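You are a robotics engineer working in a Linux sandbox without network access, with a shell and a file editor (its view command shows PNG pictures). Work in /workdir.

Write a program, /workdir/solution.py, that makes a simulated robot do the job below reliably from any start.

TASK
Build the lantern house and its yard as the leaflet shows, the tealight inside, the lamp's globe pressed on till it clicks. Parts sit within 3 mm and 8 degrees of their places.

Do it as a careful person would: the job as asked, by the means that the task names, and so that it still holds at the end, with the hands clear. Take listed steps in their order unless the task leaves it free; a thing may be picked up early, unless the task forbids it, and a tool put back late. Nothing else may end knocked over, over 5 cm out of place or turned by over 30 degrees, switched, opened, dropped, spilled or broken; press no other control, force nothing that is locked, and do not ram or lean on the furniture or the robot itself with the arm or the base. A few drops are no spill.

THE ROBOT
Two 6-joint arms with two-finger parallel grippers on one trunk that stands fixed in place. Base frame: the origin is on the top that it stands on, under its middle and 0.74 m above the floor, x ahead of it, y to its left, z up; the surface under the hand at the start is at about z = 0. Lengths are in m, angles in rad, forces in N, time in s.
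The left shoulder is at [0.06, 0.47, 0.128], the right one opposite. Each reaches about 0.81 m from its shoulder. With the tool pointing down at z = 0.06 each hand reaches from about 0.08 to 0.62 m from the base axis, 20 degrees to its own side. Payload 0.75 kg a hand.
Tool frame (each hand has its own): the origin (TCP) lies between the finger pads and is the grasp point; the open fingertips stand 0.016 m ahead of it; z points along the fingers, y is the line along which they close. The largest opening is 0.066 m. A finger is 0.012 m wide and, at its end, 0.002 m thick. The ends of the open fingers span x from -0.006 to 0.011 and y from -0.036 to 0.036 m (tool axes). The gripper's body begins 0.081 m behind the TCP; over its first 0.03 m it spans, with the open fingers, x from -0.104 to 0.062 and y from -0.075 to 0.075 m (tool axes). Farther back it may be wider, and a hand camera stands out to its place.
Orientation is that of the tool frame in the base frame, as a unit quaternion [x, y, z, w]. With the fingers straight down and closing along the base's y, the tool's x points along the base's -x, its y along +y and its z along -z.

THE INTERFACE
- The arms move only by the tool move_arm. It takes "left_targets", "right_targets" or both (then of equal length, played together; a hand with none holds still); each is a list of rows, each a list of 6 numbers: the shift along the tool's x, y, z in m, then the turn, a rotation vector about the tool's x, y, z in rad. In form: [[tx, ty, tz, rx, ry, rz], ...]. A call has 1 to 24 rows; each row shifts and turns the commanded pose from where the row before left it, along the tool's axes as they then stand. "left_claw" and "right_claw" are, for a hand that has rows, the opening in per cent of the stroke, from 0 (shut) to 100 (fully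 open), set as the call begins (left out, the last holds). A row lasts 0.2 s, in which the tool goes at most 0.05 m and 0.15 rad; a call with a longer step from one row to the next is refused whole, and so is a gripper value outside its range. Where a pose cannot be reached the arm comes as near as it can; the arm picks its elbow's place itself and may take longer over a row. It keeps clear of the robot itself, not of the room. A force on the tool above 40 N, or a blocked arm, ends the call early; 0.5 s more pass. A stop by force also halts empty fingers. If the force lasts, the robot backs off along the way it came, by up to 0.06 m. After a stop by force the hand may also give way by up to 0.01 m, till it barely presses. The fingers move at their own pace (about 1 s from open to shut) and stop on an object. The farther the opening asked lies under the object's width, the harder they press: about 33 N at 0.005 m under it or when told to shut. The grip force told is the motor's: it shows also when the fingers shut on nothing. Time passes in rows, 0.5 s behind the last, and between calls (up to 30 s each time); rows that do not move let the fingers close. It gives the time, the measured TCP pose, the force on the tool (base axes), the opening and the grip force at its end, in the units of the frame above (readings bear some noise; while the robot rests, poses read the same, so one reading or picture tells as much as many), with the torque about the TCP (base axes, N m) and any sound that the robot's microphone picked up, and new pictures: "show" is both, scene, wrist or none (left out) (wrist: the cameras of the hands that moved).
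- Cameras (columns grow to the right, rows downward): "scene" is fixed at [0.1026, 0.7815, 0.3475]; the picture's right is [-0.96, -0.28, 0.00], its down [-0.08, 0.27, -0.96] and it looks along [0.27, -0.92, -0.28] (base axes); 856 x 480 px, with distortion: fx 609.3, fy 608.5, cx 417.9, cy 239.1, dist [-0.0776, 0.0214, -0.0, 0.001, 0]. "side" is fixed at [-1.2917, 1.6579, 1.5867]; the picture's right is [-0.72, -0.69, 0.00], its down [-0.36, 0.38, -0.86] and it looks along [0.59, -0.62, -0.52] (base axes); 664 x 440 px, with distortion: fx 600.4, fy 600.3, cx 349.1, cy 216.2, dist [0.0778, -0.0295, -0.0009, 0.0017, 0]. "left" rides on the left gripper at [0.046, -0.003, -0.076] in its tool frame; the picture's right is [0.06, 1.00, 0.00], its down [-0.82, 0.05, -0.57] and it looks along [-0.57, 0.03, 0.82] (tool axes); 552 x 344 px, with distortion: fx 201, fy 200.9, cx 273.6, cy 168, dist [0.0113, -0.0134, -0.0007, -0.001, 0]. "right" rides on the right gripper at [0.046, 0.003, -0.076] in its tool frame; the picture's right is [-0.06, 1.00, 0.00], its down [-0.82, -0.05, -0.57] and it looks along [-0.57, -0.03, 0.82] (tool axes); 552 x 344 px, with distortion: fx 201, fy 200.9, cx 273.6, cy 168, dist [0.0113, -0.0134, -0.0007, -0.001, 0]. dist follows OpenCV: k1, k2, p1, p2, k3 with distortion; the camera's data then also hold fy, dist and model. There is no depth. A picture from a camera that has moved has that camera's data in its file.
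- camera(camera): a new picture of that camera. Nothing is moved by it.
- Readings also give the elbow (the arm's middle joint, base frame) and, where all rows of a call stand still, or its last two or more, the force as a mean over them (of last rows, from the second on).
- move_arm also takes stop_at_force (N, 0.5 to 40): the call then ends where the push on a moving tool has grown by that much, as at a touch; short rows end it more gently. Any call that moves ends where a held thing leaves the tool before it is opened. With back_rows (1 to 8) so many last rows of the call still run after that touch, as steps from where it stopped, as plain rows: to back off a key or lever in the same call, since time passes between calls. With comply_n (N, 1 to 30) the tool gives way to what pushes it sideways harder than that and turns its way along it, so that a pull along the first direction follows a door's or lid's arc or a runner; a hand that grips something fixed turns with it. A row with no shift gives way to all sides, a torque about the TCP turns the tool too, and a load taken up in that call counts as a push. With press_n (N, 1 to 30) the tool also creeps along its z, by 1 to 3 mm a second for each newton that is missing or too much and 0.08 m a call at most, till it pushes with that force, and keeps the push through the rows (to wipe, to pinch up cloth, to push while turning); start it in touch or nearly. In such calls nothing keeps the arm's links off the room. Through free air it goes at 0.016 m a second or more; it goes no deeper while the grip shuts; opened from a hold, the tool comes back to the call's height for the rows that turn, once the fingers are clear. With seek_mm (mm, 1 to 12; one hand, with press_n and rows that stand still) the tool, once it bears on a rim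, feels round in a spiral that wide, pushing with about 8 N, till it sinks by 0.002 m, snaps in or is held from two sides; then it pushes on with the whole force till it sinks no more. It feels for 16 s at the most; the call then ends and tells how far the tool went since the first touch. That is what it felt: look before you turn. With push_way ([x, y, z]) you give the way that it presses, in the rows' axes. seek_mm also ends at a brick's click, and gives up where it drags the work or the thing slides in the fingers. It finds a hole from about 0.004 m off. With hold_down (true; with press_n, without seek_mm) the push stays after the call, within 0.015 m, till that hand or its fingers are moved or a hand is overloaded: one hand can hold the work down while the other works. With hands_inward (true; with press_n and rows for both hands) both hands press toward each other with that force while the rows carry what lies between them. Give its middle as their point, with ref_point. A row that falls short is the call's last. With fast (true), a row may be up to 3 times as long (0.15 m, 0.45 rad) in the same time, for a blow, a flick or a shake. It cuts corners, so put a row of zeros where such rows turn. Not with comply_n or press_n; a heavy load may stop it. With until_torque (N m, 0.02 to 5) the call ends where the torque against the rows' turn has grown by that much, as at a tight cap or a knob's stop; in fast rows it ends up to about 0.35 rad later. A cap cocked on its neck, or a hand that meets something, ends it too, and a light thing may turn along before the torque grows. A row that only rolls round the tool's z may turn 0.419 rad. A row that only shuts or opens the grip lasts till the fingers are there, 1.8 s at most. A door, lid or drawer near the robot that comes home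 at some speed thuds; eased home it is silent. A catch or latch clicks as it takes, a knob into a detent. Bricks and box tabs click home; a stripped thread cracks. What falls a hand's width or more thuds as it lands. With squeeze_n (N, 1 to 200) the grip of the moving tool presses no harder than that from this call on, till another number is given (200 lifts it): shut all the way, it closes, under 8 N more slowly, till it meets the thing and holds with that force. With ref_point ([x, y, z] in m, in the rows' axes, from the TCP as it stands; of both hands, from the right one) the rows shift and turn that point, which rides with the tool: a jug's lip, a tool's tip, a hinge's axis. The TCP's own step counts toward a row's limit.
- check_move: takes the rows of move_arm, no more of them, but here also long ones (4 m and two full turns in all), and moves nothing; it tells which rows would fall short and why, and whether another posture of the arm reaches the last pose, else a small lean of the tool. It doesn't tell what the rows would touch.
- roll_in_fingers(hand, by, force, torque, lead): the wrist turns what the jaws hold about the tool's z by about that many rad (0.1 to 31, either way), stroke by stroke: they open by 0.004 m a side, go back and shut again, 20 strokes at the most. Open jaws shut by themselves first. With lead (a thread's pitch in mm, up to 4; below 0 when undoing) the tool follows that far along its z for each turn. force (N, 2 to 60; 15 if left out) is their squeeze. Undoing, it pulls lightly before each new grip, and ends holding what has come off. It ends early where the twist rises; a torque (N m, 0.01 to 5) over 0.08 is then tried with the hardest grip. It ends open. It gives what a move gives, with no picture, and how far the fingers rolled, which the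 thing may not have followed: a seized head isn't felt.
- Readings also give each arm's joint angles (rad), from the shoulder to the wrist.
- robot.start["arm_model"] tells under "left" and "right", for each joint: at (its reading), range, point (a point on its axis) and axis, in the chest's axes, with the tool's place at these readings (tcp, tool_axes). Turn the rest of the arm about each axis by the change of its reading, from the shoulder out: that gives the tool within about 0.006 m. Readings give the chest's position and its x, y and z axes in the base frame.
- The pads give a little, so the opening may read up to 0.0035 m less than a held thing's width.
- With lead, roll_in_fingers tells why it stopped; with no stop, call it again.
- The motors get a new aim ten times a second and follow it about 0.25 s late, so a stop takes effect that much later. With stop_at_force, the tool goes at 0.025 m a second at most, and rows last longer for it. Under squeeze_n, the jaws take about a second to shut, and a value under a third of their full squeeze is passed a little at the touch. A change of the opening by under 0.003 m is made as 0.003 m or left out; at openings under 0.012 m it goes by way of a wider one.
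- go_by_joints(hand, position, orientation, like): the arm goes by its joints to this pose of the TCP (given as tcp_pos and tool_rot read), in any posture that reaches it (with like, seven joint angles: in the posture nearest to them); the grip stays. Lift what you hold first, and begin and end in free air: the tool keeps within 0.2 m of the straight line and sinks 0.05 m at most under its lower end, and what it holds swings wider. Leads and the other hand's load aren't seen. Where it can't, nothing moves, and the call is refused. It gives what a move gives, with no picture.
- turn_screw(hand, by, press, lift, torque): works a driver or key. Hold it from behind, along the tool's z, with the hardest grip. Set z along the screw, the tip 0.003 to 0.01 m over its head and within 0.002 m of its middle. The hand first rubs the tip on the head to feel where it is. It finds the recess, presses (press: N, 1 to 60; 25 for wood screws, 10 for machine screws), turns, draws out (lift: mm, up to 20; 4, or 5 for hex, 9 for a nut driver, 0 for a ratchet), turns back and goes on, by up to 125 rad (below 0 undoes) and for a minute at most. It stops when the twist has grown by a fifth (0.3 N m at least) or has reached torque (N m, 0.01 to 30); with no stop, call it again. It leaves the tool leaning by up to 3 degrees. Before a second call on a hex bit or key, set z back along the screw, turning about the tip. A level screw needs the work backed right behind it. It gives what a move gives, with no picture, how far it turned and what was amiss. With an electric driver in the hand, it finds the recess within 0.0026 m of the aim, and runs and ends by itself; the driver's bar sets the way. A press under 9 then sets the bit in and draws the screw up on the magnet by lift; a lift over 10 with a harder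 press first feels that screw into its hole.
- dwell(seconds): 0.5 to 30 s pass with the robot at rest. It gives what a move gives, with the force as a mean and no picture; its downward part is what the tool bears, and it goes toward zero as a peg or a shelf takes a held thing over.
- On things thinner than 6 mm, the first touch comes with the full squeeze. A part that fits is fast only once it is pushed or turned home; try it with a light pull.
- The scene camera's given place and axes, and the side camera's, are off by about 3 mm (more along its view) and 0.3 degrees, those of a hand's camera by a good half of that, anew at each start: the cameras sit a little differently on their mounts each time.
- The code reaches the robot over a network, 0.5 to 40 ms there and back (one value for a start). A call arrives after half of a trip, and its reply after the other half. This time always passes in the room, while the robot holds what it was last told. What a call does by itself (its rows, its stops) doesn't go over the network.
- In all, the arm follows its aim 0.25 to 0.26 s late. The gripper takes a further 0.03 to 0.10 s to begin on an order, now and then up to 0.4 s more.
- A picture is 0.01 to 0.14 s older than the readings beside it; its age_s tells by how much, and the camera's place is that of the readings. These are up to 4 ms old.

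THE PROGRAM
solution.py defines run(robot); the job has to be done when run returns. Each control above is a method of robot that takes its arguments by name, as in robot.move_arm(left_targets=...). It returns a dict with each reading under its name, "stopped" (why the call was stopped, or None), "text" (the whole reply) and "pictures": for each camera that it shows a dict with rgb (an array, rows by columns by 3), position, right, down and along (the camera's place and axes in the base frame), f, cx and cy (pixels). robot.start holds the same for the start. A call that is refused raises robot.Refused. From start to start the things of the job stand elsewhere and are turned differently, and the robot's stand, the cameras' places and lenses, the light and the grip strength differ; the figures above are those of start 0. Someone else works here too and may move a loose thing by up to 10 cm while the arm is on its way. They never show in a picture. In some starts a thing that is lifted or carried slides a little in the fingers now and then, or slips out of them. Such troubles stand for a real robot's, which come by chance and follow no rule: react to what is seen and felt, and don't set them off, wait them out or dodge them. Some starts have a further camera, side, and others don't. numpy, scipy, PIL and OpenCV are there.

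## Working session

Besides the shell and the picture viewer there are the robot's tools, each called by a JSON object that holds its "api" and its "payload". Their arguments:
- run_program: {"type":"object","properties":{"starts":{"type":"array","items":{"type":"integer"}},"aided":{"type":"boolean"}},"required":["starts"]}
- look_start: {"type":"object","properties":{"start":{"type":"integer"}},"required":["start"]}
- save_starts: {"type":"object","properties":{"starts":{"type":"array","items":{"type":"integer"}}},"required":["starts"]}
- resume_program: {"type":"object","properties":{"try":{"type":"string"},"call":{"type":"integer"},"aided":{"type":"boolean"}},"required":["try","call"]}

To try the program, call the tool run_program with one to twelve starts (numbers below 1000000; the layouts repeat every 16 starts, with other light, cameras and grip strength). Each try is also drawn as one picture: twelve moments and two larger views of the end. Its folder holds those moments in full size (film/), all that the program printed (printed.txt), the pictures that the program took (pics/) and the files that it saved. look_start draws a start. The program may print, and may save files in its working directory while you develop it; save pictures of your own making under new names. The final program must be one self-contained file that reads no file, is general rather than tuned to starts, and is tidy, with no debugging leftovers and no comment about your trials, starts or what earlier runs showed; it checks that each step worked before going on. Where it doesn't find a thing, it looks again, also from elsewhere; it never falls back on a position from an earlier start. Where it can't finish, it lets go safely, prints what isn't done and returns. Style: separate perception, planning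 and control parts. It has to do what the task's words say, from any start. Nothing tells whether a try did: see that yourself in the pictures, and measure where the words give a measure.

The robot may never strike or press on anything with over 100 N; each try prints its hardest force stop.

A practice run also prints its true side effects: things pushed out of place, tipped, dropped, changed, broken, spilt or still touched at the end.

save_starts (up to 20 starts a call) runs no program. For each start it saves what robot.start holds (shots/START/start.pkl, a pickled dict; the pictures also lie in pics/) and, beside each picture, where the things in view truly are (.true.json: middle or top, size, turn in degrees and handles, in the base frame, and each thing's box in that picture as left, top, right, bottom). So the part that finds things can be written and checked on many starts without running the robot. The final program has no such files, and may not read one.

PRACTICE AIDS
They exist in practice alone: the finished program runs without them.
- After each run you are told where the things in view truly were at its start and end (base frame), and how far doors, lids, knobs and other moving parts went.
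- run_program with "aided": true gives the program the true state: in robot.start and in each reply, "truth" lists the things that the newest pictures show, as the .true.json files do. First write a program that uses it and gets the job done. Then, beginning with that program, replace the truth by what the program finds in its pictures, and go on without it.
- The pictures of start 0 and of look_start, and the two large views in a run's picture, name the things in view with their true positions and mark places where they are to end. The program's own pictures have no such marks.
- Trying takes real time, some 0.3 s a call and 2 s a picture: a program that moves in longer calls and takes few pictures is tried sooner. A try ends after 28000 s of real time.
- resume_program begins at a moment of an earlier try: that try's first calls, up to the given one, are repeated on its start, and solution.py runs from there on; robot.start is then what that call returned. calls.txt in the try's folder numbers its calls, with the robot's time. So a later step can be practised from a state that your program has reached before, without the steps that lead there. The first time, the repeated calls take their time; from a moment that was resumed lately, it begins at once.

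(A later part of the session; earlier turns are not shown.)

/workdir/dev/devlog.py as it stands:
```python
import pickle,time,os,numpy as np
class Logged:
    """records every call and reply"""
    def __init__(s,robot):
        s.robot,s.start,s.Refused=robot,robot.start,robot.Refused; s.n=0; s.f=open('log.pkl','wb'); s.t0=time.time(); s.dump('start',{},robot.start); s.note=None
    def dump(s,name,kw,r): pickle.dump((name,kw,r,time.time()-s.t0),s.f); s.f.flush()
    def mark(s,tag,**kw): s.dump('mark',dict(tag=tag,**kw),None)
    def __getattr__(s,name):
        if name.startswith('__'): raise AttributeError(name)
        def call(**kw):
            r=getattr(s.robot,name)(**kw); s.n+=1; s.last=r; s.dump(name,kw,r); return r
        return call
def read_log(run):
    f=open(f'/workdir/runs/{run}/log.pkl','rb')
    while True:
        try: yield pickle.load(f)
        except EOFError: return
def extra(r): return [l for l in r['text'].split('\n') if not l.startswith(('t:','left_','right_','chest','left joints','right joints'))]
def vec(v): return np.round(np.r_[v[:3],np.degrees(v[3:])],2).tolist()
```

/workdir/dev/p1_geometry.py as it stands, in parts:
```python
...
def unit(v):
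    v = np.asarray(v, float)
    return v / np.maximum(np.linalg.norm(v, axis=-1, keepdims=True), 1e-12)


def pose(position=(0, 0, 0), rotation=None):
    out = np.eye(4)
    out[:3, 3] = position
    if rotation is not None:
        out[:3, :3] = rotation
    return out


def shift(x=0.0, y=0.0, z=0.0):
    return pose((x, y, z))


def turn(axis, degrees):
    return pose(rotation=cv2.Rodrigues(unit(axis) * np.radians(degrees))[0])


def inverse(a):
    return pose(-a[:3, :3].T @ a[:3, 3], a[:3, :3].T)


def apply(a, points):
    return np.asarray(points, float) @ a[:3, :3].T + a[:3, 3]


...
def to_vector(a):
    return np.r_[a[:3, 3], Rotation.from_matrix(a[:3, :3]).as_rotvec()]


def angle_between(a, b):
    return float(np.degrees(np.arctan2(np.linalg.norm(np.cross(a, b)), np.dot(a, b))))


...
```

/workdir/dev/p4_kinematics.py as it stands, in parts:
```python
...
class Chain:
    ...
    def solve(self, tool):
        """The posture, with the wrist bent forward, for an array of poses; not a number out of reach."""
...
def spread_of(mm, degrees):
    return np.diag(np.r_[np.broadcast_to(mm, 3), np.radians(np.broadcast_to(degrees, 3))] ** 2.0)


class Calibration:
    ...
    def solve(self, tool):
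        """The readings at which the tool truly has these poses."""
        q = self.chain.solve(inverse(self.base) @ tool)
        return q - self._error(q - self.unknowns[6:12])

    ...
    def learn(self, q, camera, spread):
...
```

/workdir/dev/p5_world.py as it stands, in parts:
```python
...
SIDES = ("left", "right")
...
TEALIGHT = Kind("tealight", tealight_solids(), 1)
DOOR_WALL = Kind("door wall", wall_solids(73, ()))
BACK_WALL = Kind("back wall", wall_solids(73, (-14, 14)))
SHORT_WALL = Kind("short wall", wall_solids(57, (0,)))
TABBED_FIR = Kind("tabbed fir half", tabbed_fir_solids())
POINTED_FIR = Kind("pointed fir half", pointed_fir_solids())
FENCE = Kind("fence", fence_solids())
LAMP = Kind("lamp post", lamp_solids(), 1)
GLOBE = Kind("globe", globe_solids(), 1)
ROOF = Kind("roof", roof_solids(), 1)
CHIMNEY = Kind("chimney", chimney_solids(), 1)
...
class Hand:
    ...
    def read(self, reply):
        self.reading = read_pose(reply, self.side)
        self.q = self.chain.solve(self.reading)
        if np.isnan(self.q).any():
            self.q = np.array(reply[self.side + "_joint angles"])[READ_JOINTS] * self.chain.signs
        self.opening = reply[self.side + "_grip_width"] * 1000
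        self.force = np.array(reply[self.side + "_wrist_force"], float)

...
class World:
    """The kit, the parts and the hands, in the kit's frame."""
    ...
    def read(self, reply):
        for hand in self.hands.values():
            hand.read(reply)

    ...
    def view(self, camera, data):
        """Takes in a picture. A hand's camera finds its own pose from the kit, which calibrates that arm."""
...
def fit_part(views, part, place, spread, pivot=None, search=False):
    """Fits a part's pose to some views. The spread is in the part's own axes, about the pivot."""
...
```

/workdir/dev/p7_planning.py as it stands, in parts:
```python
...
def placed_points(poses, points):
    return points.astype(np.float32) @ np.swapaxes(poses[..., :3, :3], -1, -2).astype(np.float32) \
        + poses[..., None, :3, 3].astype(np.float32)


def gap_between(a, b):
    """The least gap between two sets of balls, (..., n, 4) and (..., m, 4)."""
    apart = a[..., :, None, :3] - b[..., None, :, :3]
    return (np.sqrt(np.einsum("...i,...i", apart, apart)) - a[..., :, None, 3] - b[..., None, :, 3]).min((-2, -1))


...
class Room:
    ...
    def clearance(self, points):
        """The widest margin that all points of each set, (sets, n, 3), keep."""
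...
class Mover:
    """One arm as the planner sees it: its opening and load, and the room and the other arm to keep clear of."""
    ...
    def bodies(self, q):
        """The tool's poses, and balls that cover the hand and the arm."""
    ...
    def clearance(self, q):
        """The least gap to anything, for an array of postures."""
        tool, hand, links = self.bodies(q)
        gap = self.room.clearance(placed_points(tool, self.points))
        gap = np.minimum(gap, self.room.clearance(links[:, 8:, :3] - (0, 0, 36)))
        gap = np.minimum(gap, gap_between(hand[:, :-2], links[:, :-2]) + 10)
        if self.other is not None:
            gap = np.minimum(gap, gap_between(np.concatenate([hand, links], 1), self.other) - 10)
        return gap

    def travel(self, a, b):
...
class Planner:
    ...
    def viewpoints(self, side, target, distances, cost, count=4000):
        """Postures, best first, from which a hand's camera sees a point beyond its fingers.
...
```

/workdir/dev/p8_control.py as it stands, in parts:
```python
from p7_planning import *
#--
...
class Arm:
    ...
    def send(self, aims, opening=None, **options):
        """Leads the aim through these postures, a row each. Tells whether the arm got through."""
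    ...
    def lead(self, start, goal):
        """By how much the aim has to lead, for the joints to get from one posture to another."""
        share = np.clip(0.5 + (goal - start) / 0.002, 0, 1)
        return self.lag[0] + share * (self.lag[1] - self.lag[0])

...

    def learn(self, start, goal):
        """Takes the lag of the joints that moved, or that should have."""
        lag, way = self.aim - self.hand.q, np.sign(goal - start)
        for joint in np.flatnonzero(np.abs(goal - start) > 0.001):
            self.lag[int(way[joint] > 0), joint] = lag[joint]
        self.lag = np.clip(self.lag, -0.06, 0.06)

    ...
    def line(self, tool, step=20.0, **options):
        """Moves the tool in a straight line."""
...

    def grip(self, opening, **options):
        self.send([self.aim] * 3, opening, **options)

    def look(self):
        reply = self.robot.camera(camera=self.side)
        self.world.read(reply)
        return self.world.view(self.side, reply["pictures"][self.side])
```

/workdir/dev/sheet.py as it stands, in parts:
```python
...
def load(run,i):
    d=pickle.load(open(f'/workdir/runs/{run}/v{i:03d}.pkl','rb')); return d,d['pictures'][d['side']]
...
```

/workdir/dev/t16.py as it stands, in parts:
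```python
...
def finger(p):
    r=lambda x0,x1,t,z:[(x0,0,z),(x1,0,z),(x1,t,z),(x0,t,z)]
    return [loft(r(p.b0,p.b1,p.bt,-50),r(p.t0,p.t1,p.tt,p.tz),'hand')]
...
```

View /workdir/v/a.png

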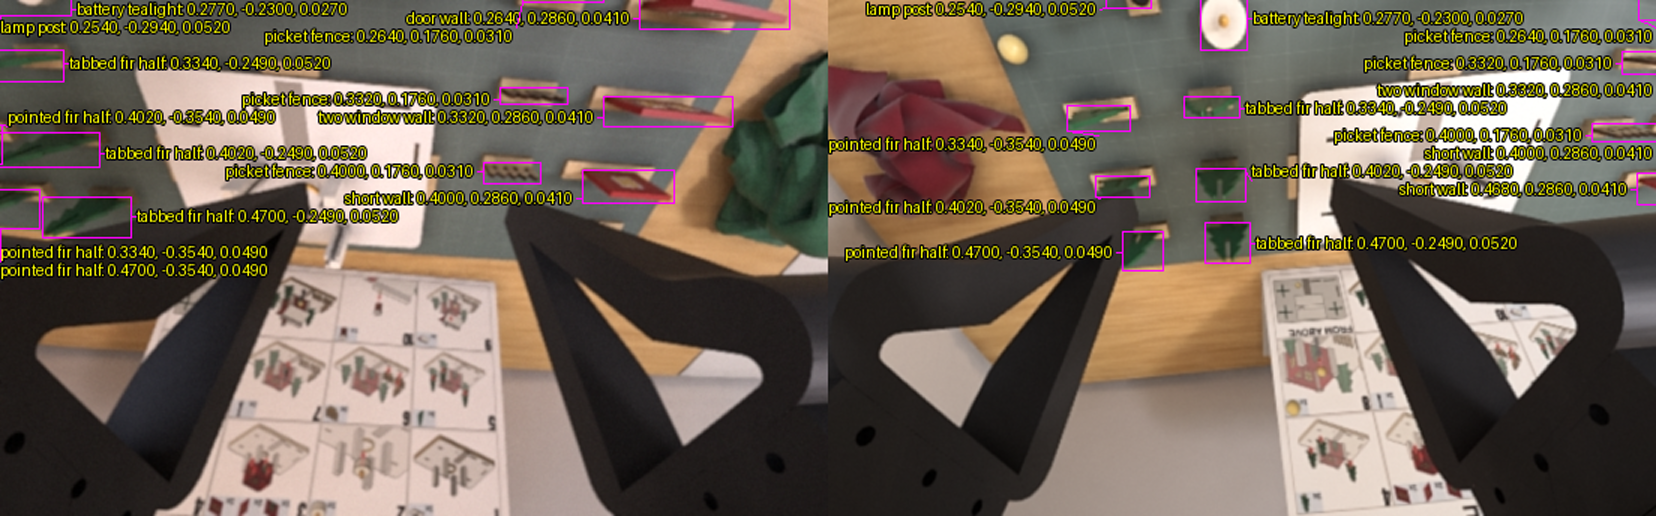

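```bash
cd /workdir/dev; mkdir -p old; mv t[0-9]*.py old/; cat > p8_grips.py <<'EOF'
from p7_planning import *
#--
# =====================================================================================
# Planning: grips, and the way of a part from hand to hand to its place
# =====================================================================================

PINCH = np.array([3.5, 0.0, 11.5])


class Grips:
    """The ways to hold a kind of part: the tool's poses in its frame, the widths there, and what each costs.

    A spot is a point between the fingertips, the line along which they close, the width and a cost.
    `rise` is how far the part goes down into its place; `spare` is the room left beside each open finger.
    """

    def __init__(self, kind, spots, rise, spare=4.0, round_=False, step=7.5):
        self.kind, self.rise, self.spare = kind, rise, spare
        self.variants = np.array([turn(Z, a) for a in range(0, 360, 15)] if round_ else kind.turns)
        rolls = np.array([turn(Y, a) @ turn(Z, flip) @ pose(-PINCH) for a in np.arange(0, 360, step) for flip in (0, 180)])
        tools, widths, costs = [], [], []
        for point, closing, width, cost in spots:
            ahead = unit(np.cross(closing, np.cross(-Z, closing))) if abs(closing[2]) < 0.9 else Y
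            around = pose(point, np.c_[np.cross(closing, ahead), closing, ahead]) @ rolls
            x, y, z = placed_points(np.linalg.inv(around), kind.points).transpose(2, 0, 1)
            share = (FINGERTIP - z) / 62.4
            beside = (share > 0) & (x > -1.5 - 22.3 * share) & (x < 8.6 + 12.9 * share)
            fits = ~(beside & (np.abs(y) > width / 2 + 6.17 * share + 0.4)).any(1) & (z.min(1) > -62)
            for variant in self.variants:
                tools.append(variant @ around[fits])
                widths.append(np.full(fits.sum(), width))
                costs.append(cost + np.maximum(0, -10 - z.min(1))[fits] / 80)
        self.tools, self.widths, self.costs = map(np.concatenate, (tools, widths, costs))


def face_spots(thickness, *places):
    return [((x, 0, z), Y, thickness, cost) for x, z, cost in places]


def wall_grips(kind):
    half = kind.box[1, 0]
    spots = face_spots(5, (0, 52, 0), (0, 56, 0.3), (8, 52, 0.3), (14, 54, 0.8), (half - 11, 32, 3), (half - 11, 12, 3), (0, 12, 3))
    return Grips(kind, spots, WALL_HEIGHT)


GRIPS = {grips.kind: grips for grips in (
    wall_grips(DOOR_WALL), wall_grips(BACK_WALL), wall_grips(SHORT_WALL),
    Grips(TABBED_FIR, face_spots(4, (0, 39, 0), (0, 28, 0), (8, 49, 0.8), (7, 68, 1.5), (0, 8, 3)), SLOT_DEPTH),
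    Grips(POINTED_FIR, face_spots(4, (9, 56, 0.3), (10, 36, 0.3), (0, 62, 0.2), (13, 10, 1.5)), 74),
    Grips(FENCE, face_spots(4, (0, 30.5, 0), (10.5, 30.5, 1), (0, 7, 3), (17, 15, 3)), SLOT_DEPTH),
    Grips(LAMP, [((0, 0, z), Y, 8.2, cost) for z, cost in ((38, 0), (60, 0.5))] + [((0, 0, 15), Y, 15, 1)], SLOT_DEPTH, 6, True, 15),
    Grips(TEALIGHT, [((0, 0, 12.5), Y, 37, 0)], 5, 4, True),
    Grips(GLOBE, [((0, 0, 0), Y, 20.2, 0)], 9, 5, True, 15),
    Grips(CHIMNEY, [((0, 0, 13), Y, 16, 0)], 13, 5, True, 15),
    Grips(ROOF, [((x, 0, 47), Y, 13, abs(x) / 8) for x in (0, -10, 10)], 9, 4),
)}


def raised(poses, height):
    return shift(z=height) @ poses


class Transfers:
    """Rates grips by how well the arms can take a part up with them and set it in."""

    def __init__(self, world, planner):
        self.world, self.planner = world, planner

    def rate(self, side, part, tools, openings, rise):
        """What it costs to have the tool at these poses, and above them by the rise."""
        costs = np.full(len(tools), np.inf)
        hand, room = self.world.hands[side], self.planner.room([part])
        for opening in np.unique(openings):
            mover = Mover(hand, room, opening)
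            index = np.flatnonzero((openings == opening) & (tools[:, 2, 2] < 0.3))
            _, first, same = np.unique(tools[index].round(2).reshape(-1, 16) + 0.0, axis=0, return_index=True, return_inverse=True)
            low = tools[index[first]]
            q, above = hand.solve(low), hand.solve(raised(low, rise))
            ease = np.where(np.abs(q - above).max(1) < 0.9, np.minimum(mover.ease(q), mover.ease(above)), -1)
            cost = np.full(len(low), np.inf)
            for chunk in np.array_split(np.flatnonzero(ease > 0), 1 + len(low) // 300):
                if len(chunk):
                    gap = mover.clearance(q[chunk])
                    cost[chunk] = np.where(gap > 0, 0.25 / (ease[chunk] + 0.08) + 3 / np.maximum(gap, 1), np.inf)
            costs[index] = (cost + 0.7 * (1 + low[:, 2, 2]))[same.ravel()]
        return costs

    def taking(self, side, part):
        """The cost of taking the part up with each grip."""
        grips = GRIPS[part.kind]
        openings = np.minimum(grips.widths + 2 * grips.spare, FULL_OPENING)
        return self.rate(side, part, part.place @ grips.tools, openings, 35)

    def setting(self, side, part, tools, widths):
        """The cost of setting the part in with each grip, and the best of its like poses there."""
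        grips = GRIPS[part.kind]
        goals = part.goal @ grips.variants
        openings = np.tile(np.minimum(widths + 2 * grips.spare, FULL_OPENING), len(goals))
        costs = self.rate(side, part, (goals[:, None] @ tools).reshape(-1, 4, 4), openings, grips.rise + 10)
        costs = costs.reshape(len(goals), -1)
        return costs.min(0), goals[costs.argmin(0)]
EOF
sed -i 's/from p7_planning import/from p8_grips import/' p8_control.py; git mv 2>/dev/null; mv p8_control.py p9_control.py
cat > t1.py <<'EOF'
from p9_control import *
from devlog import *
import sys
for k in map(int,sys.argv[1:]):
    st=pickle.load(open(f'../shots/{k}/start.pkl','rb')); w=World(st)
    for s in SIDES: w.view(s,st['pictures'][s])
    p=Planner(w); T=Transfers(w,p); print('start',k)
    for part in w.parts:
        g=GRIPS[part.kind]; t=time.time(); out=[]
        for s in SIDES:
            a=T.taking(s,part) if part.place is not None else np.zeros(len(g.tools))
            b,goals=T.setting(s,part,g.tools,g.widths); c=a+b+g.costs; i=c.argmin()
            tl=goals[i]@g.tools[i]
            out.append('%s take %.1f set %.1f both %.1f'%(s[0],a.min(),(b+g.costs).min(),c[i])+(' at %s tilt %.0f cam %s'%(apply(g.tools[i],PINCH).round(),angle_between(tl[:3,2],-Z),'low' if tl[2,0]<0 else 'up') if np.isfinite(c[i]) else ''))
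        print(part.name,len(g.tools),*out,'%.1fs'%(time.time()-t),sep=' | ')
        part.place=part.goal
EOF
python t1.py 0 3 14
```

```text
start 0
tealight | 2304 | l take 0.0 set 4.8 both 4.8 at [ 0.  0. 12.] tilt 38 cam up | r take 0.0 set 4.1 both 4.1 at [ 0.  0. 13.] tilt 8 cam low | 0.4s
wall 1 | 1312 | l take 0.5 set 1.3 both 2.0 at [ 0.  0. 52.] tilt 30 cam up | r take inf set 0.8 both inf | 0.2s
wall 2 | 1312 | l take 0.5 set 2.1 both 3.0 at [ 0.  0. 56.] tilt 45 cam low | r take inf set 1.4 both inf | 0.1s
wall 3 | 1344 | l take 0.4 set inf both inf | r take inf set 1.0 both inf | 0.1s
wall 4 | 1344 | l take 0.4 set 1.8 both 2.6 at [-8.  0. 52.] tilt 38 cam low | r take inf set 2.1 both inf | 0.2s
tabbed fir half 1 | 944 | l take 2.3 set 0.9 both 4.6 at [ 8.  0. 49.] tilt 68 cam low | r take 0.4 set 2.7 both 3.8 at [ 7.  0. 68.] tilt 45 cam low | 0.1s
tabbed fir half 2 | 944 | l take inf set inf both inf | r take 0.4 set 0.8 both 1.3 at [ 0. -0. 39.] tilt 8 cam up | 0.1s
tabbed fir half 3 | 944 | l take inf set 2.6 both inf | r take 0.4 set 0.8 both 1.3 at [ 0.  0. 39.] tilt 15 cam low | 0.1s
pointed fir half 1 | 768 | l take inf set 3.3 both inf | r take 0.5 set 4.3 both inf | 0.1s
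pointed fir half 2 | 768 | l take inf set inf both inf | r take 0.4 set 3.4 both inf | 0.1s
pointed fir half 3 | 768 | l take inf set inf both inf | r take 0.4 set 5.2 both inf | 0.1s
fence 1 | 768 | l take 0.5 set 0.6 both 1.2 at [ 0.  0. 30.] tilt 7 cam up | r take 2.8 set 1.8 both 4.8 at [ 0.  0. 31.] tilt 60 cam low | 0.1s
fence 2 | 768 | l take 0.5 set 0.7 both 1.3 at [ 0.  0. 30.] tilt 8 cam up | r take 1.2 set 0.7 both 4.1 at [-10.   0.  30.] tilt 38 cam low | 0.1s
fence 3 | 768 | l take 0.6 set 0.7 both 1.3 at [ 0.  0. 30.] tilt 8 cam up | r take 1.0 set 0.8 both 2.3 at [ 0.  0. 30.] tilt 38 cam low | 0.1s
lamp post | 2784 | l take inf set 1.0 both inf | r take 0.6 set 0.9 both 1.5 at [ 0. -0. 38.] tilt 15 cam up | 0.6s
globe | 1152 | l take 0.0 set 0.9 both 0.9 at [0. 0. 0.] tilt 30 cam up | r take 0.0 set 0.7 both 0.7 at [0. 0. 0.] tilt 15 cam low | 0.1s
roof | 132 | l take 0.0 set 1.0 both 1.0 at [ 0.  0. 47.] tilt 45 cam up | r take 0.0 set 0.8 both 0.8 at [ 0.  0. 47.] tilt 30 cam up | 0.0s
chimney | 1104 | l take 0.0 set 1.3 both 1.3 at [ 0.  0. 13.] tilt 45 cam low | r take 0.0 set 1.0 both 1.0 at [ 0.  0. 13.] tilt 30 cam low | 0.1s
start 3
tealight | 2304 | l take 0.0 set 3.6 both 3.6 at [ 0.  0. 13.] tilt 8 cam low | r take 0.0 set 4.0 both 4.0 at [ 0.  0. 13.] tilt 8 cam low | 0.3s
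wall 1 | 1312 | l take 0.6 set 0.7 both 1.5 at [ 0.  0. 52.] tilt 22 cam low | r take inf set 0.8 both inf | 0.2s
wall 2 | 1312 | l take 0.6 set 1.0 both 1.6 at [ 0.  0. 52.] tilt 22 cam low | r take inf set 1.1 both inf | 0.2s
wall 3 | 1344 | l take 0.5 set 1.8 both 2.5 at [ 8.  0. 52.] tilt 38 cam low | r take inf set 1.0 both inf | 0.2s
wall 4 | 1344 | l take 0.4 set 0.8 both 1.3 at [ 0.  0. 52.] tilt 15 cam low | r take inf set 3.4 both inf | 0.2s
tabbed fir half 1 | 944 | l take 1.0 set 0.8 both 2.2 at [ 0.  0. 39.] tilt 53 cam low | r take 0.4 set 2.7 both 3.7 at [-7.  0. 68.] tilt 38 cam low | 0.1s
tabbed fir half 2 | 944 | l take 1.3 set 2.5 both inf | r take 0.4 set 0.8 both 1.3 at [ 0. -0. 39.] tilt 8 cam up | 0.1s
tabbed fir half 3 | 944 | l take inf set 1.4 both inf | r take 0.4 set 0.8 both 1.2 at [ 0.  0. 39.] tilt 8 cam low | 0.1s
pointed fir half 1 | 768 | l take inf set 3.2 both inf | r take 0.5 set inf both inf | 0.1s
pointed fir half 2 | 768 | l take inf set inf both inf | r take 0.5 set 3.4 both inf | 0.1s
pointed fir half 3 | 768 | l take inf set 5.8 both inf | r take 0.4 set 5.2 both inf | 0.1s
fence 1 | 768 | l take 0.5 set 0.5 both 1.1 at [ 0.  0. 30.] tilt 8 cam up | r take 3.4 set inf both inf | 0.1s
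fence 2 | 768 | l take 0.6 set 0.6 both 1.2 at [ 0.  0. 30.] tilt 0 cam up | r take 1.4 set 0.7 both 6.7 at [-10.   0.  30.] tilt 45 cam low | 0.1s
fence 3 | 768 | l take 0.6 set 0.6 both 1.2 at [ 0.  0. 30.] tilt 8 cam up | r take 1.2 set 0.9 both 4.2 at [-10.   0.  30.] tilt 38 cam low | 0.1s
lamp post | 2784 | l take 1.4 set 0.9 both 2.6 at [ 0. -0. 38.] tilt 45 cam up | r take 0.6 set 0.9 both 1.5 at [-0.  0. 38.] tilt 15 cam up | 0.5s
globe | 1152 | l take 0.0 set 0.8 both 0.8 at [0. 0. 0.] tilt 15 cam low | r take 0.0 set 0.7 both 0.7 at [0. 0. 0.] tilt 15 cam low | 0.1s
roof | 132 | l take 0.0 set 0.6 both 0.6 at [ 0.  0. 47.] tilt 22 cam up | r take 0.0 set 0.7 both 0.7 at [ 0.  0. 47.] tilt 30 cam up | 0.0s
chimney | 1104 | l take 0.0 set 1.1 both 1.1 at [ 0.  0. 13.] tilt 30 cam low | r take 0.0 set 1.0 both 1.0 at [ 0.  0. 13.] tilt 30 cam low | 0.1s
start 14
tealight | 2304 | l take 0.0 set 4.2 both 4.2 at [ 0.  0. 12.] tilt 38 cam up | r take 0.0 set 1.6 both 1.6 at [ 0.  0. 12.] tilt 0 cam up | 0.3s
wall 1 | 1312 | l take 0.5 set 1.8 both 2.9 at [ 0.  0. 56.] tilt 45 cam low | r take 1.2 set 0.6 both 4.9 at [14.  0. 54.] tilt 60 cam low | 0.2s
wall 2 | 1312 | l take 0.5 set 3.5 both 5.9 at [14.  0. 54.] tilt 60 cam low | r take 2.1 set 0.9 both 7.0 at [ 0.  0. 56.] tilt 60 cam low | 0.1s
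wall 3 | 1344 | l take 0.5 set inf both inf | r take inf set 0.7 both inf | 0.1s
wall 4 | 1344 | l take 0.5 set 5.5 both 7.4 at [14.  0. 54.] tilt 53 cam low | r take inf set 1.2 both inf | 0.1s
tabbed fir half 1 | 944 | l take inf set 1.0 both inf | r take 0.5 set 2.0 both 2.6 at [ 0. -0. 39.] tilt 22 cam low | 0.1s
tabbed fir half 2 | 944 | l take inf set inf both inf | r take 0.4 set 0.8 both 1.3 at [ 0.  0. 39.] tilt 15 cam up | 0.1s
tabbed fir half 3 | 944 | l take inf set 3.3 both inf | r take 0.4 set 0.7 both 1.2 at [ 0.  0. 39.] tilt 8 cam low | 0.2s
pointed fir half 1 | 768 | l take inf set 3.5 both inf | r take 0.6 set 3.5 both inf | 0.2s
pointed fir half 2 | 768 | l take inf set inf both inf | r take 0.5 set 3.5 both inf | 0.1s
pointed fir half 3 | 768 | l take inf set inf both inf | r take 0.4 set 5.3 both inf | 0.1s
fence 1 | 768 | l take 0.6 set 0.7 both 1.3 at [ 0.  0. 30.] tilt 15 cam up | r take 1.2 set 1.0 both 2.4 at [ 0.  0. 30.] tilt 45 cam low | 0.1s
fence 2 | 768 | l take 0.5 set 0.8 both 1.5 at [ 0.  0. 30.] tilt 15 cam up | r take 0.9 set 0.6 both 1.9 at [ 0.  0. 30.] tilt 30 cam low | 0.1s
fence 3 | 768 | l take 0.5 set 0.8 both 1.5 at [ 0.  0. 30.] tilt 0 cam up | r take 0.8 set 0.7 both 1.6 at [ 0.  0. 30.] tilt 22 cam low | 0.1s
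lamp post | 2784 | l take inf set 1.2 both inf | r take 0.6 set 0.8 both 1.5 at [ 0. -0. 38.] tilt 30 cam up | 0.5s
globe | 1152 | l take 0.0 set 1.1 both 1.1 at [0. 0. 0.] tilt 45 cam up | r take 0.0 set 0.7 both 0.7 at [0. 0. 0.] tilt 15 cam up | 0.1s
roof | 132 | l take 0.0 set 1.3 both 1.3 at [ 0.  0. 47.] tilt 53 cam low | r take 0.0 set 0.6 both 0.6 at [ 0.  0. 47.] tilt 23 cam up | 0.0s
chimney | 1104 | l take 0.0 set 1.5 both 1.5 at [ 0.  0. 13.] tilt 60 cam up | r take 0.0 set 1.0 both 1.0 at [ 0.  0. 13.] tilt 15 cam low | 0.1s
```

```bash
cd /workdir/dev; python - <<'EOF'
s=open('p7_planning.py').read()
s=s.replace('''        if self.other is not None:
            gap = np.minimum(gap, gap_between(np.concatenate([hand, links], 1), self.other) - 10)
        return gap
''','''        return gap if self.other is None else np.minimum(gap, self.apart(q))

    def apart(self, q):
        """The gap to the other arm, less a margin."""
        return gap_between(np.concatenate(self.bodies(q)[1:], -2), self.other) - 10
''')
open('p7_planning.py','w').write(s)
s=open('p9_control.py').read()
s=s.replace('''    def grip(self''','''    def nudge(self, goal, **options):
        """A short move. The shoulder's aim first swings within its slack, so that a small change is not ignored."""
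        start = self.hand.q
        aim = np.where(np.abs(goal - start) > 0.0002, goal + self.lead(start, start + 100 * (goal - start)), self.aim)
        slack = aim.copy()
        slack[1] += 0.005 * np.sign(start[1] + self.lag[:, 1].mean() - aim[1])
        through = self.send([slack, aim, aim], **options)
        if through:
            self.learn(start, goal, 0.0002)
        return through

    def grip(self''')
s=s.replace('def learn(self, start, goal):','def learn(self, start, goal, least=0.001):').replace('np.abs(goal - start) > 0.001):','np.abs(goal - start) > least):')
open('p9_control.py','w').write(s)
EOF
cat > xlib.py <<'EOF'
from p9_control import *
from devlog import *
np.set_printoptions(suppress=True,precision=2,linewidth=200)
class Rig:
    def __init__(s,robot,calib=True):
        s.robot=Logged(robot); s.w=w=World(robot.start)
        for side in SIDES: w.view(side,robot.start['pictures'][side])
        s.p=Planner(w); s.T=Transfers(w,s.p); s.arms={side:Arm(s.robot,w,s.p,side) for side in SIDES}; s.nv=0
    def park(s,side):
        h=s.w.hands[side]; sg=1 if side=='left' else -1
        q=np.array([-sg*0.55,0.0,1.25,0,1.6,0.0]); s.arms[side].go(q)
    def look(s,side,tag=''):
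        v=s.arms[side].look(); v.tag=tag
        pickle.dump((v.picture,v.frame,{p.name:p.pose for p in s.w.parts},{k:(h.tool,h.opening) for k,h in s.w.hands.items()},tag),open(f'w{s.nv:03d}.pkl','wb'))
        print('  view',s.nv,side,tag,'match %.2f n %d'%(v.match,v.count),vec(v.moved)); s.nv+=1
        return v
    def observe(s,side,target,dist=(150,220),way=None,tag='',wt=3):
        qs=s.p.viewpoints(side,np.array(target,float),dist,lambda ways,d: d/200+(0 if way is None else wt*np.linalg.norm(ways-unit(way),axis=1)))
        for q in qs[:4]:
            try: s.arms[side].go(q); break
            except Trouble as e: print(e)
        else: print('no viewpoint',len(qs))
        return s.look(side,tag)
    def go(s,side,q,opening=None,without=()):
        if s.p.mover(side,opening).apart(q)<30: s.park(SIDES[side=='left'])
        s.arms[side].go(q,opening,without)
    def err(s,side,tool,point=PINCH):
        h=s.w.hands[side].tool
        return np.r_[apply(h,point)-apply(tool,point),Rotation.from_matrix(h[:3,:3]@tool[:3,:3].T).as_rotvec()]
    def say(s,side,tag,tool,point=PINCH):
        a=s.arms[side]; h=a.hand
        print('  %-8s'%tag,'err',vec(s.err(side,tool,point)),'dq',(1000*(h.q-h.solve(tool))).round(1),'lag',(1000*(a.aim-h.q)).round(1),'F',h.force,'w %.1f'%h.opening,a.reply['stopped'] or '',*[e for e in extra(a.reply) if 'sound' in e or 'heard' in e])
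    def settle(s,side,tool,n=3,point=PINCH):
        a=s.arms[side]
        for i in range(n):
            a.nudge(a.hand.solve(tool)); s.say(side,'settle',tool,point)
    def choose(s,side,part):
        g=GRIPS[part.kind]; c=s.T.taking(side,part)+s.T.setting(side,part,g.tools,g.widths)[0]+g.costs
        return int(c.argmin())
    def pick(s,side,part,i,lift=None):
        g=GRIPS[part.kind]; a=s.arms[side]; h=a.hand; op=min(66,g.widths[i]+2*g.spare)
        tool=part.place@g.tools[i]; up=part.place[2,3]+part.kind.box[1,2]+14-apply(tool,PINCH)[2]+6
        s.go(side,h.solve(raised(tool,up)),op); s.say(side,'hover',raised(tool,up))
        v=s.look(side,'hover '+part.name)
        a.line(tool); s.say(side,'down',tool); s.settle(side,tool,1)
        a.grip(0); s.say(side,'shut',tool)
        ih=inverse(h.tool)@part.place; print('  in hand vs plan',vec(to_vector(g.tools[i]@ih)))
        part.hand,part.in_hand=h,inverse(g.tools[i])
        top=raised(tool,lift or up+10); a.line(top); s.say(side,'lift',top)
    def refit(s,part,views,spread=None):
        f=fit_part(views,part,part.pose,spread_of((3,1,3),(2,4,2)) if spread is None else spread,search=True)
        print('  fit',part.name,'match %.2f n %d'%(f.match,f.count),vec(to_vector(f.motion)),'sd',vec(np.sqrt(np.diag(f.spread))))
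        return f
EOF
cat > ../solution.py <<'EOF'
import sys; sys.path.insert(0,'/workdir/dev')
from xlib import *
def run(robot):
    r=Rig(robot); w=r.w; L,R=r.arms['left'],r.arms['right']
    r.park('right')
    r.observe('left',(-60,250,30),way=(-1,0,1.5)); r.observe('left',(-20,80,30),way=(-1,1,1))
    r.park('left')
    r.observe('right',(-60,-250,30),way=(-1,0,1.5)); r.observe('right',(-20,-40,30),way=(-1,-1,1))
    for name in ('fence 2','wall 1'):
        part=w.part(name); print(name); g=GRIPS[part.kind]
        i=r.choose('left',part); r.pick('left',part,i,lift=45)
        h=L.hand; foot=part.in_hand[:3,3]
        c,goals=r.T.setting('left',part,inverse(part.in_hand)[None],g.widths[[i]]); goal=goals[0]
        tool=goal@inverse(part.in_hand)
        r.go('left',h.solve(raised(tool,g.rise+30))); r.say('left','over',raised(tool,g.rise+30),foot)
        L.line(raised(tool,g.rise+12)); r.say('left','near',raised(tool,g.rise+12),foot)
        v1=r.look('left','held')
        v2=r.observe('right',apply(goal,(0,0,g.rise+12)),(110,160),way=(-1,-0.5,0.6),tag='side')
        r.refit(part,[v1]); r.refit(part,[v2]); f=r.refit(part,[v1,v2]); part.in_hand=inverse(h.tool)@f.pose
        foot=part.in_hand[:3,3]; tool=goal@inverse(part.in_hand)
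        L.line(raised(tool,g.rise+2.5)); r.say('left','near',raised(tool,g.rise+2.5),foot)
        r.settle('left',raised(tool,g.rise+2.5),4,foot)
        v1=r.look('left','held'); v2=r.look('right','side'); f=r.refit(part,[v1,v2],spread_of(0.5,0.5))
        print('  seen off goal',vec(to_vector(inverse(goal)@f.pose)))
        for z in (g.rise-2,g.rise-6,2,-3):
            L.line(raised(tool,z),learn=False); r.say('left','in %d'%z,raised(tool,z),foot)
        v2=r.look('right','in'); f=r.refit(part,[v2]); print('  seen off goal',vec(to_vector(inverse(goal)@f.pose)))
        L.grip(g.widths[i]+2*g.spare); r.say('left','open',tool,foot)
        part.place=part.pose; part.hand=None
        L.line(raised(tool,40))
        v2=r.look('right','after'); f=r.refit(part,[v2]); part.place=f.pose; print('  seen off goal',vec(to_vector(inverse(goal)@f.pose)))
    print(L.reply['text'])
EOF
```

```text
(no output)
```

{"api": "run_program", "payload": {"starts": [0,1]}}

```text
start 0: the program crashed; ended at 18 s after 3 calls; force stops 0; side effects: none; picture: runs/007_start0/film.png
truly, at the start (base frame, m): battery tealight middle [0.277, -0.23, 0.027], turned -68.0 degrees; door wall middle [0.264, 0.286, 0.041], turned -90.0 degrees; two window wall middle [0.332, 0.286, 0.041], turned -90.0 degrees; short wall middle [0.4, 0.286, 0.041], turned -90.0 degrees; short wall middle [0.468, 0.286, 0.041], turned -90.0 degrees; picket fence middle [0.264, 0.176, 0.031], turned -90.0 degrees; picket fence middle [0.332, 0.176, 0.031], turned -90.0 degrees; picket fence middle [0.4, 0.176, 0.031], turned -90.0 degrees; tabbed fir half middle [0.334, -0.249, 0.052], turned -90.0 degrees; pointed fir half middle [0.334, -0.354, 0.049], turned -90.0 degrees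; tabbed fir half middle [0.402, -0.249, 0.052], turned -90.0 degrees; pointed fir half middle [0.402, -0.354, 0.049], turned -90.0 degrees; tabbed fir half middle [0.47, -0.249, 0.052], turned -90.0 degrees; pointed fir half middle [0.47, -0.354, 0.049], turned -90.0 degrees; lamp post middle [0.254, -0.294, 0.052], turned -90.0 degrees; snowy roof middle [0.129, -0.15, 0.033], turned 173.0 degrees
truly, at the end (base frame, m): battery tealight middle [0.277, -0.23, 0.027], turned -68.0 degrees; door wall middle [0.264, 0.286, 0.041], turned -90.0 degrees; two window wall middle [0.332, 0.286, 0.041], turned -90.0 degrees; short wall middle [0.4, 0.286, 0.041], turned -90.0 degrees; short wall middle [0.468, 0.286, 0.041], turned -90.0 degrees; picket fence middle [0.264, 0.176, 0.031], turned -90.0 degrees; picket fence middle [0.332, 0.176, 0.031], turned -90.0 degrees; picket fence middle [0.4, 0.176, 0.031], turned -90.0 degrees; tabbed fir half middle [0.334, -0.249, 0.052], turned -90.0 degrees; pointed fir half middle [0.334, -0.354, 0.049], turned -90.0 degrees; tabbed fir half middle [0.402, -0.249, 0.052], turned -90.0 degrees; pointed fir half middle [0.402, -0.354, 0.049], turned -90.0 degrees; tabbed fir half middle [0.47, -0.249, 0.052], turned -90.0 degrees; pointed fir half middle [0.47, -0.354, 0.049], turned -90.0 degrees; lamp post middle [0.254, -0.294, 0.052], turned -90.0 degrees; snowy roof middle [0.129, -0.15, 0.033], turned 173.0 degrees
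Traceback (most recent call last):
  File "solution.py", line 6, in run
    r.observe('left',(-60,250,30),way=(-1,0,1.5)); r.observe('left',(-20,80,30),way=(-1,1,1))
    ~~~~~~~~~^^^^^^^^^^^^^^^^^^^^^^^^^^^^^^^^^^^^
  File "/workdir/dev/xlib.py", line 23, in observe
    return s.look(side,tag)
           ~~~~~~^^^^^^^^^^
  File "/workdir/dev/xlib.py", line 13, in look
    v=s.arms[side].look(); v.tag=tag
  File "/workdir/dev/p9_control.py", line 110, in look
    self.world.read(reply)
    ~~~~~~~~~~~~~~~^^^^^^^
  File "/workdir/dev/p5_world.py", line 164, in read
    hand.read(reply)
    ~~~~~~~~~^^^^^^^
  File "/workdir/dev/p5_world.py", line 103, in read
    self.reading = read_pose(reply, self.side)
                   ~~~~~~~~~^^^^^^^^^^^^^^^^^^
  File "/workdir/dev/p5_world.py", line 76, in read_pose
    return pose(np.array(reply[side + "_tcp_pos"]) * 1000, Rotation.from_quat(reply[side + "_tool_rot"]).as_matrix())
                         ~~~~~^^^^^^^^^^^^^^^^^^^
KeyError: 'left_tcp_pos'

start 1: the program crashed; ended at 20 s after 3 calls; force stops 0; side effects: none; picture: runs/007_start1/film.png
truly, at the start (base frame, m): battery tealight middle [0.225, -0.2, 0.027], turned -103.0 degrees; door wall middle [0.264, 0.286, 0.041], turned -90.0 degrees; two window wall middle [0.332, 0.286, 0.041], turned -90.0 degrees; short wall middle [0.4, 0.286, 0.041], turned -90.0 degrees; short wall middle [0.468, 0.286, 0.041], turned -90.0 degrees; picket fence middle [0.264, 0.176, 0.031], turned -90.0 degrees; picket fence middle [0.332, 0.176, 0.031], turned -90.0 degrees; picket fence middle [0.4, 0.176, 0.031], turned -90.0 degrees; tabbed fir half middle [0.334, -0.249, 0.052], turned -90.0 degrees; pointed fir half middle [0.334, -0.354, 0.049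], turned -90.0 degrees; tabbed fir half middle [0.402, -0.249, 0.052], turned -90.0 degrees; pointed fir half middle [0.402, -0.354, 0.049], turned -90.0 degrees; tabbed fir half middle [0.47, -0.249, 0.052], turned -90.0 degrees; pointed fir half middle [0.47, -0.354, 0.049], turned -90.0 degrees; lamp post middle [0.254, -0.294, 0.052], turned -90.0 degrees; snowy roof middle [0.175, 0.017, 0.039], turned 160.0 degrees
truly, at the end (base frame, m): battery tealight middle [0.225, -0.2, 0.027], turned -103.0 degrees; door wall middle [0.264, 0.286, 0.041], turned -90.0 degrees; two window wall middle [0.332, 0.286, 0.041], turned -90.0 degrees; short wall middle [0.4, 0.286, 0.041], turned -90.0 degrees; short wall middle [0.468, 0.286, 0.041], turned -90.0 degrees; picket fence middle [0.264, 0.176, 0.031], turned -90.0 degrees; picket fence middle [0.332, 0.176, 0.031], turned -90.0 degrees; picket fence middle [0.4, 0.176, 0.031], turned -90.0 degrees; tabbed fir half middle [0.334, -0.249, 0.052], turned -90.0 degrees; pointed fir half middle [0.334, -0.354, 0.049], turned -90.0 degrees; tabbed fir half middle [0.402, -0.249, 0.052], turned -90.0 degrees; pointed fir half middle [0.402, -0.354, 0.049], turned -90.0 degrees; tabbed fir half middle [0.47, -0.249, 0.052], turned -90.0 degrees; pointed fir half middle [0.47, -0.354, 0.049], turned -90.0 degrees; lamp post middle [0.254, -0.294, 0.052], turned -90.0 degrees; snowy roof middle [0.175, 0.017, 0.039], turned 160.0 degrees
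Traceback (most recent call last):
  File "solution.py", line 6, in run
    r.observe('left',(-60,250,30),way=(-1,0,1.5)); r.observe('left',(-20,80,30),way=(-1,1,1))
    ~~~~~~~~~^^^^^^^^^^^^^^^^^^^^^^^^^^^^^^^^^^^^
  File "/workdir/dev/xlib.py", line 23, in observe
    return s.look(side,tag)
           ~~~~~~^^^^^^^^^^
  File "/workdir/dev/xlib.py", line 13, in look
    v=s.arms[side].look(); v.tag=tag
  File "/workdir/dev/p9_control.py", line 110, in look
    self.world.read(reply)
    ~~~~~~~~~~~~~~~^^^^^^^
  File "/workdir/dev/p5_world.py", line 164, in read
    hand.read(reply)
    ~~~~~~~~~^^^^^^^
  File "/workdir/dev/p5_world.py", line 103, in read
    self.reading = read_pose(reply, self.side)
                   ~~~~~~~~~^^^^^^^^^^^^^^^^^^
  File "/workdir/dev/p5_world.py", line 76, in read_pose
    return pose(np.array(reply[side + "_tcp_pos"]) * 1000, Rotation.from_quat(reply[side + "_tool_rot"]).as_matrix())
                         ~~~~~^^^^^^^^^^^^^^^^^^^
KeyError: 'left_tcp_pos'
```

```bash
ls /workdir/runs
```

```text
002_start0
003_start0
004_start0
005_start8
006_start8
007_start0
007_start1
```

```bash
cd /workdir/dev; python - <<'EOF'
s=open('p9_control.py').read()
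s=s.replace('''        reply = self.robot.camera(camera=self.side)
        self.world.read(reply)
        return self.world.view(self.side, reply["pictures"][self.side])''','''        self.send([self.aim], show="wrist")
        return self.world.view(self.side, self.reply["pictures"][self.side])''')
open('p9_control.py','w').write(s)
from devlog import *
for n,kw,r,t in read_log('007_start0'):
    print(n,round(t,1),r and [k for k in r])
EOF
ls -la --time-style=full-iso ../runs/007_start*/log.pkl
```

```text
start 0.0 ['stopped', 'text', 't', 'left_tcp_pos', 'left_tool_rot', 'left_wrist_force', 'left_ft_torque', 'left_grip_width', 'left_grasp_force', 'left_joint angles', 'left_elbow', 'right_tcp_pos', 'right_tool_rot', 'right_wrist_force', 'right_ft_torque', 'right_grip_width', 'right_grasp_force', 'right_joint angles', 'right_elbow', 'chest position', 'chest axes', 'pictures', 'arm_model']
move_arm 23.4 ['stopped', 'text', 't', 'left_tcp_pos', 'left_tool_rot', 'left_wrist_force', 'left_ft_torque', 'left_grip_width', 'left_grasp_force', 'left_joint angles', 'left_elbow', 'right_tcp_pos', 'right_tool_rot', 'right_wrist_force', 'right_ft_torque', 'right_grip_width', 'right_grasp_force', 'right_joint angles', 'right_elbow', "right joints allow a turn about the tool's z of", 'chest position', 'chest axes', 'pictures']
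move_arm 25.9 ['stopped', 'text', 't', 'left_tcp_pos', 'left_tool_rot', 'left_wrist_force', 'left_ft_torque', 'left_grip_width', 'left_grasp_force', 'left_joint angles', 'left_elbow', 'right_tcp_pos', 'right_tool_rot', 'right_wrist_force', 'right_ft_torque', 'right_grip_width', 'right_grasp_force', 'right_joint angles', 'right_elbow', "left joints allow a turn about the tool's z of", 'chest position', 'chest axes', 'pictures']
camera 26.8 ['stopped', 'text', 'taken', 'pictures']
-rw-r--r-- 1 agent agent 3829114 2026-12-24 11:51:54.149667249 +0000 ../runs/007_start0/log.pkl
-rw-r--r-- 1 agent agent 3829104 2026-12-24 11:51:55.361667249 +0000 ../runs/007_start1/log.pkl
```

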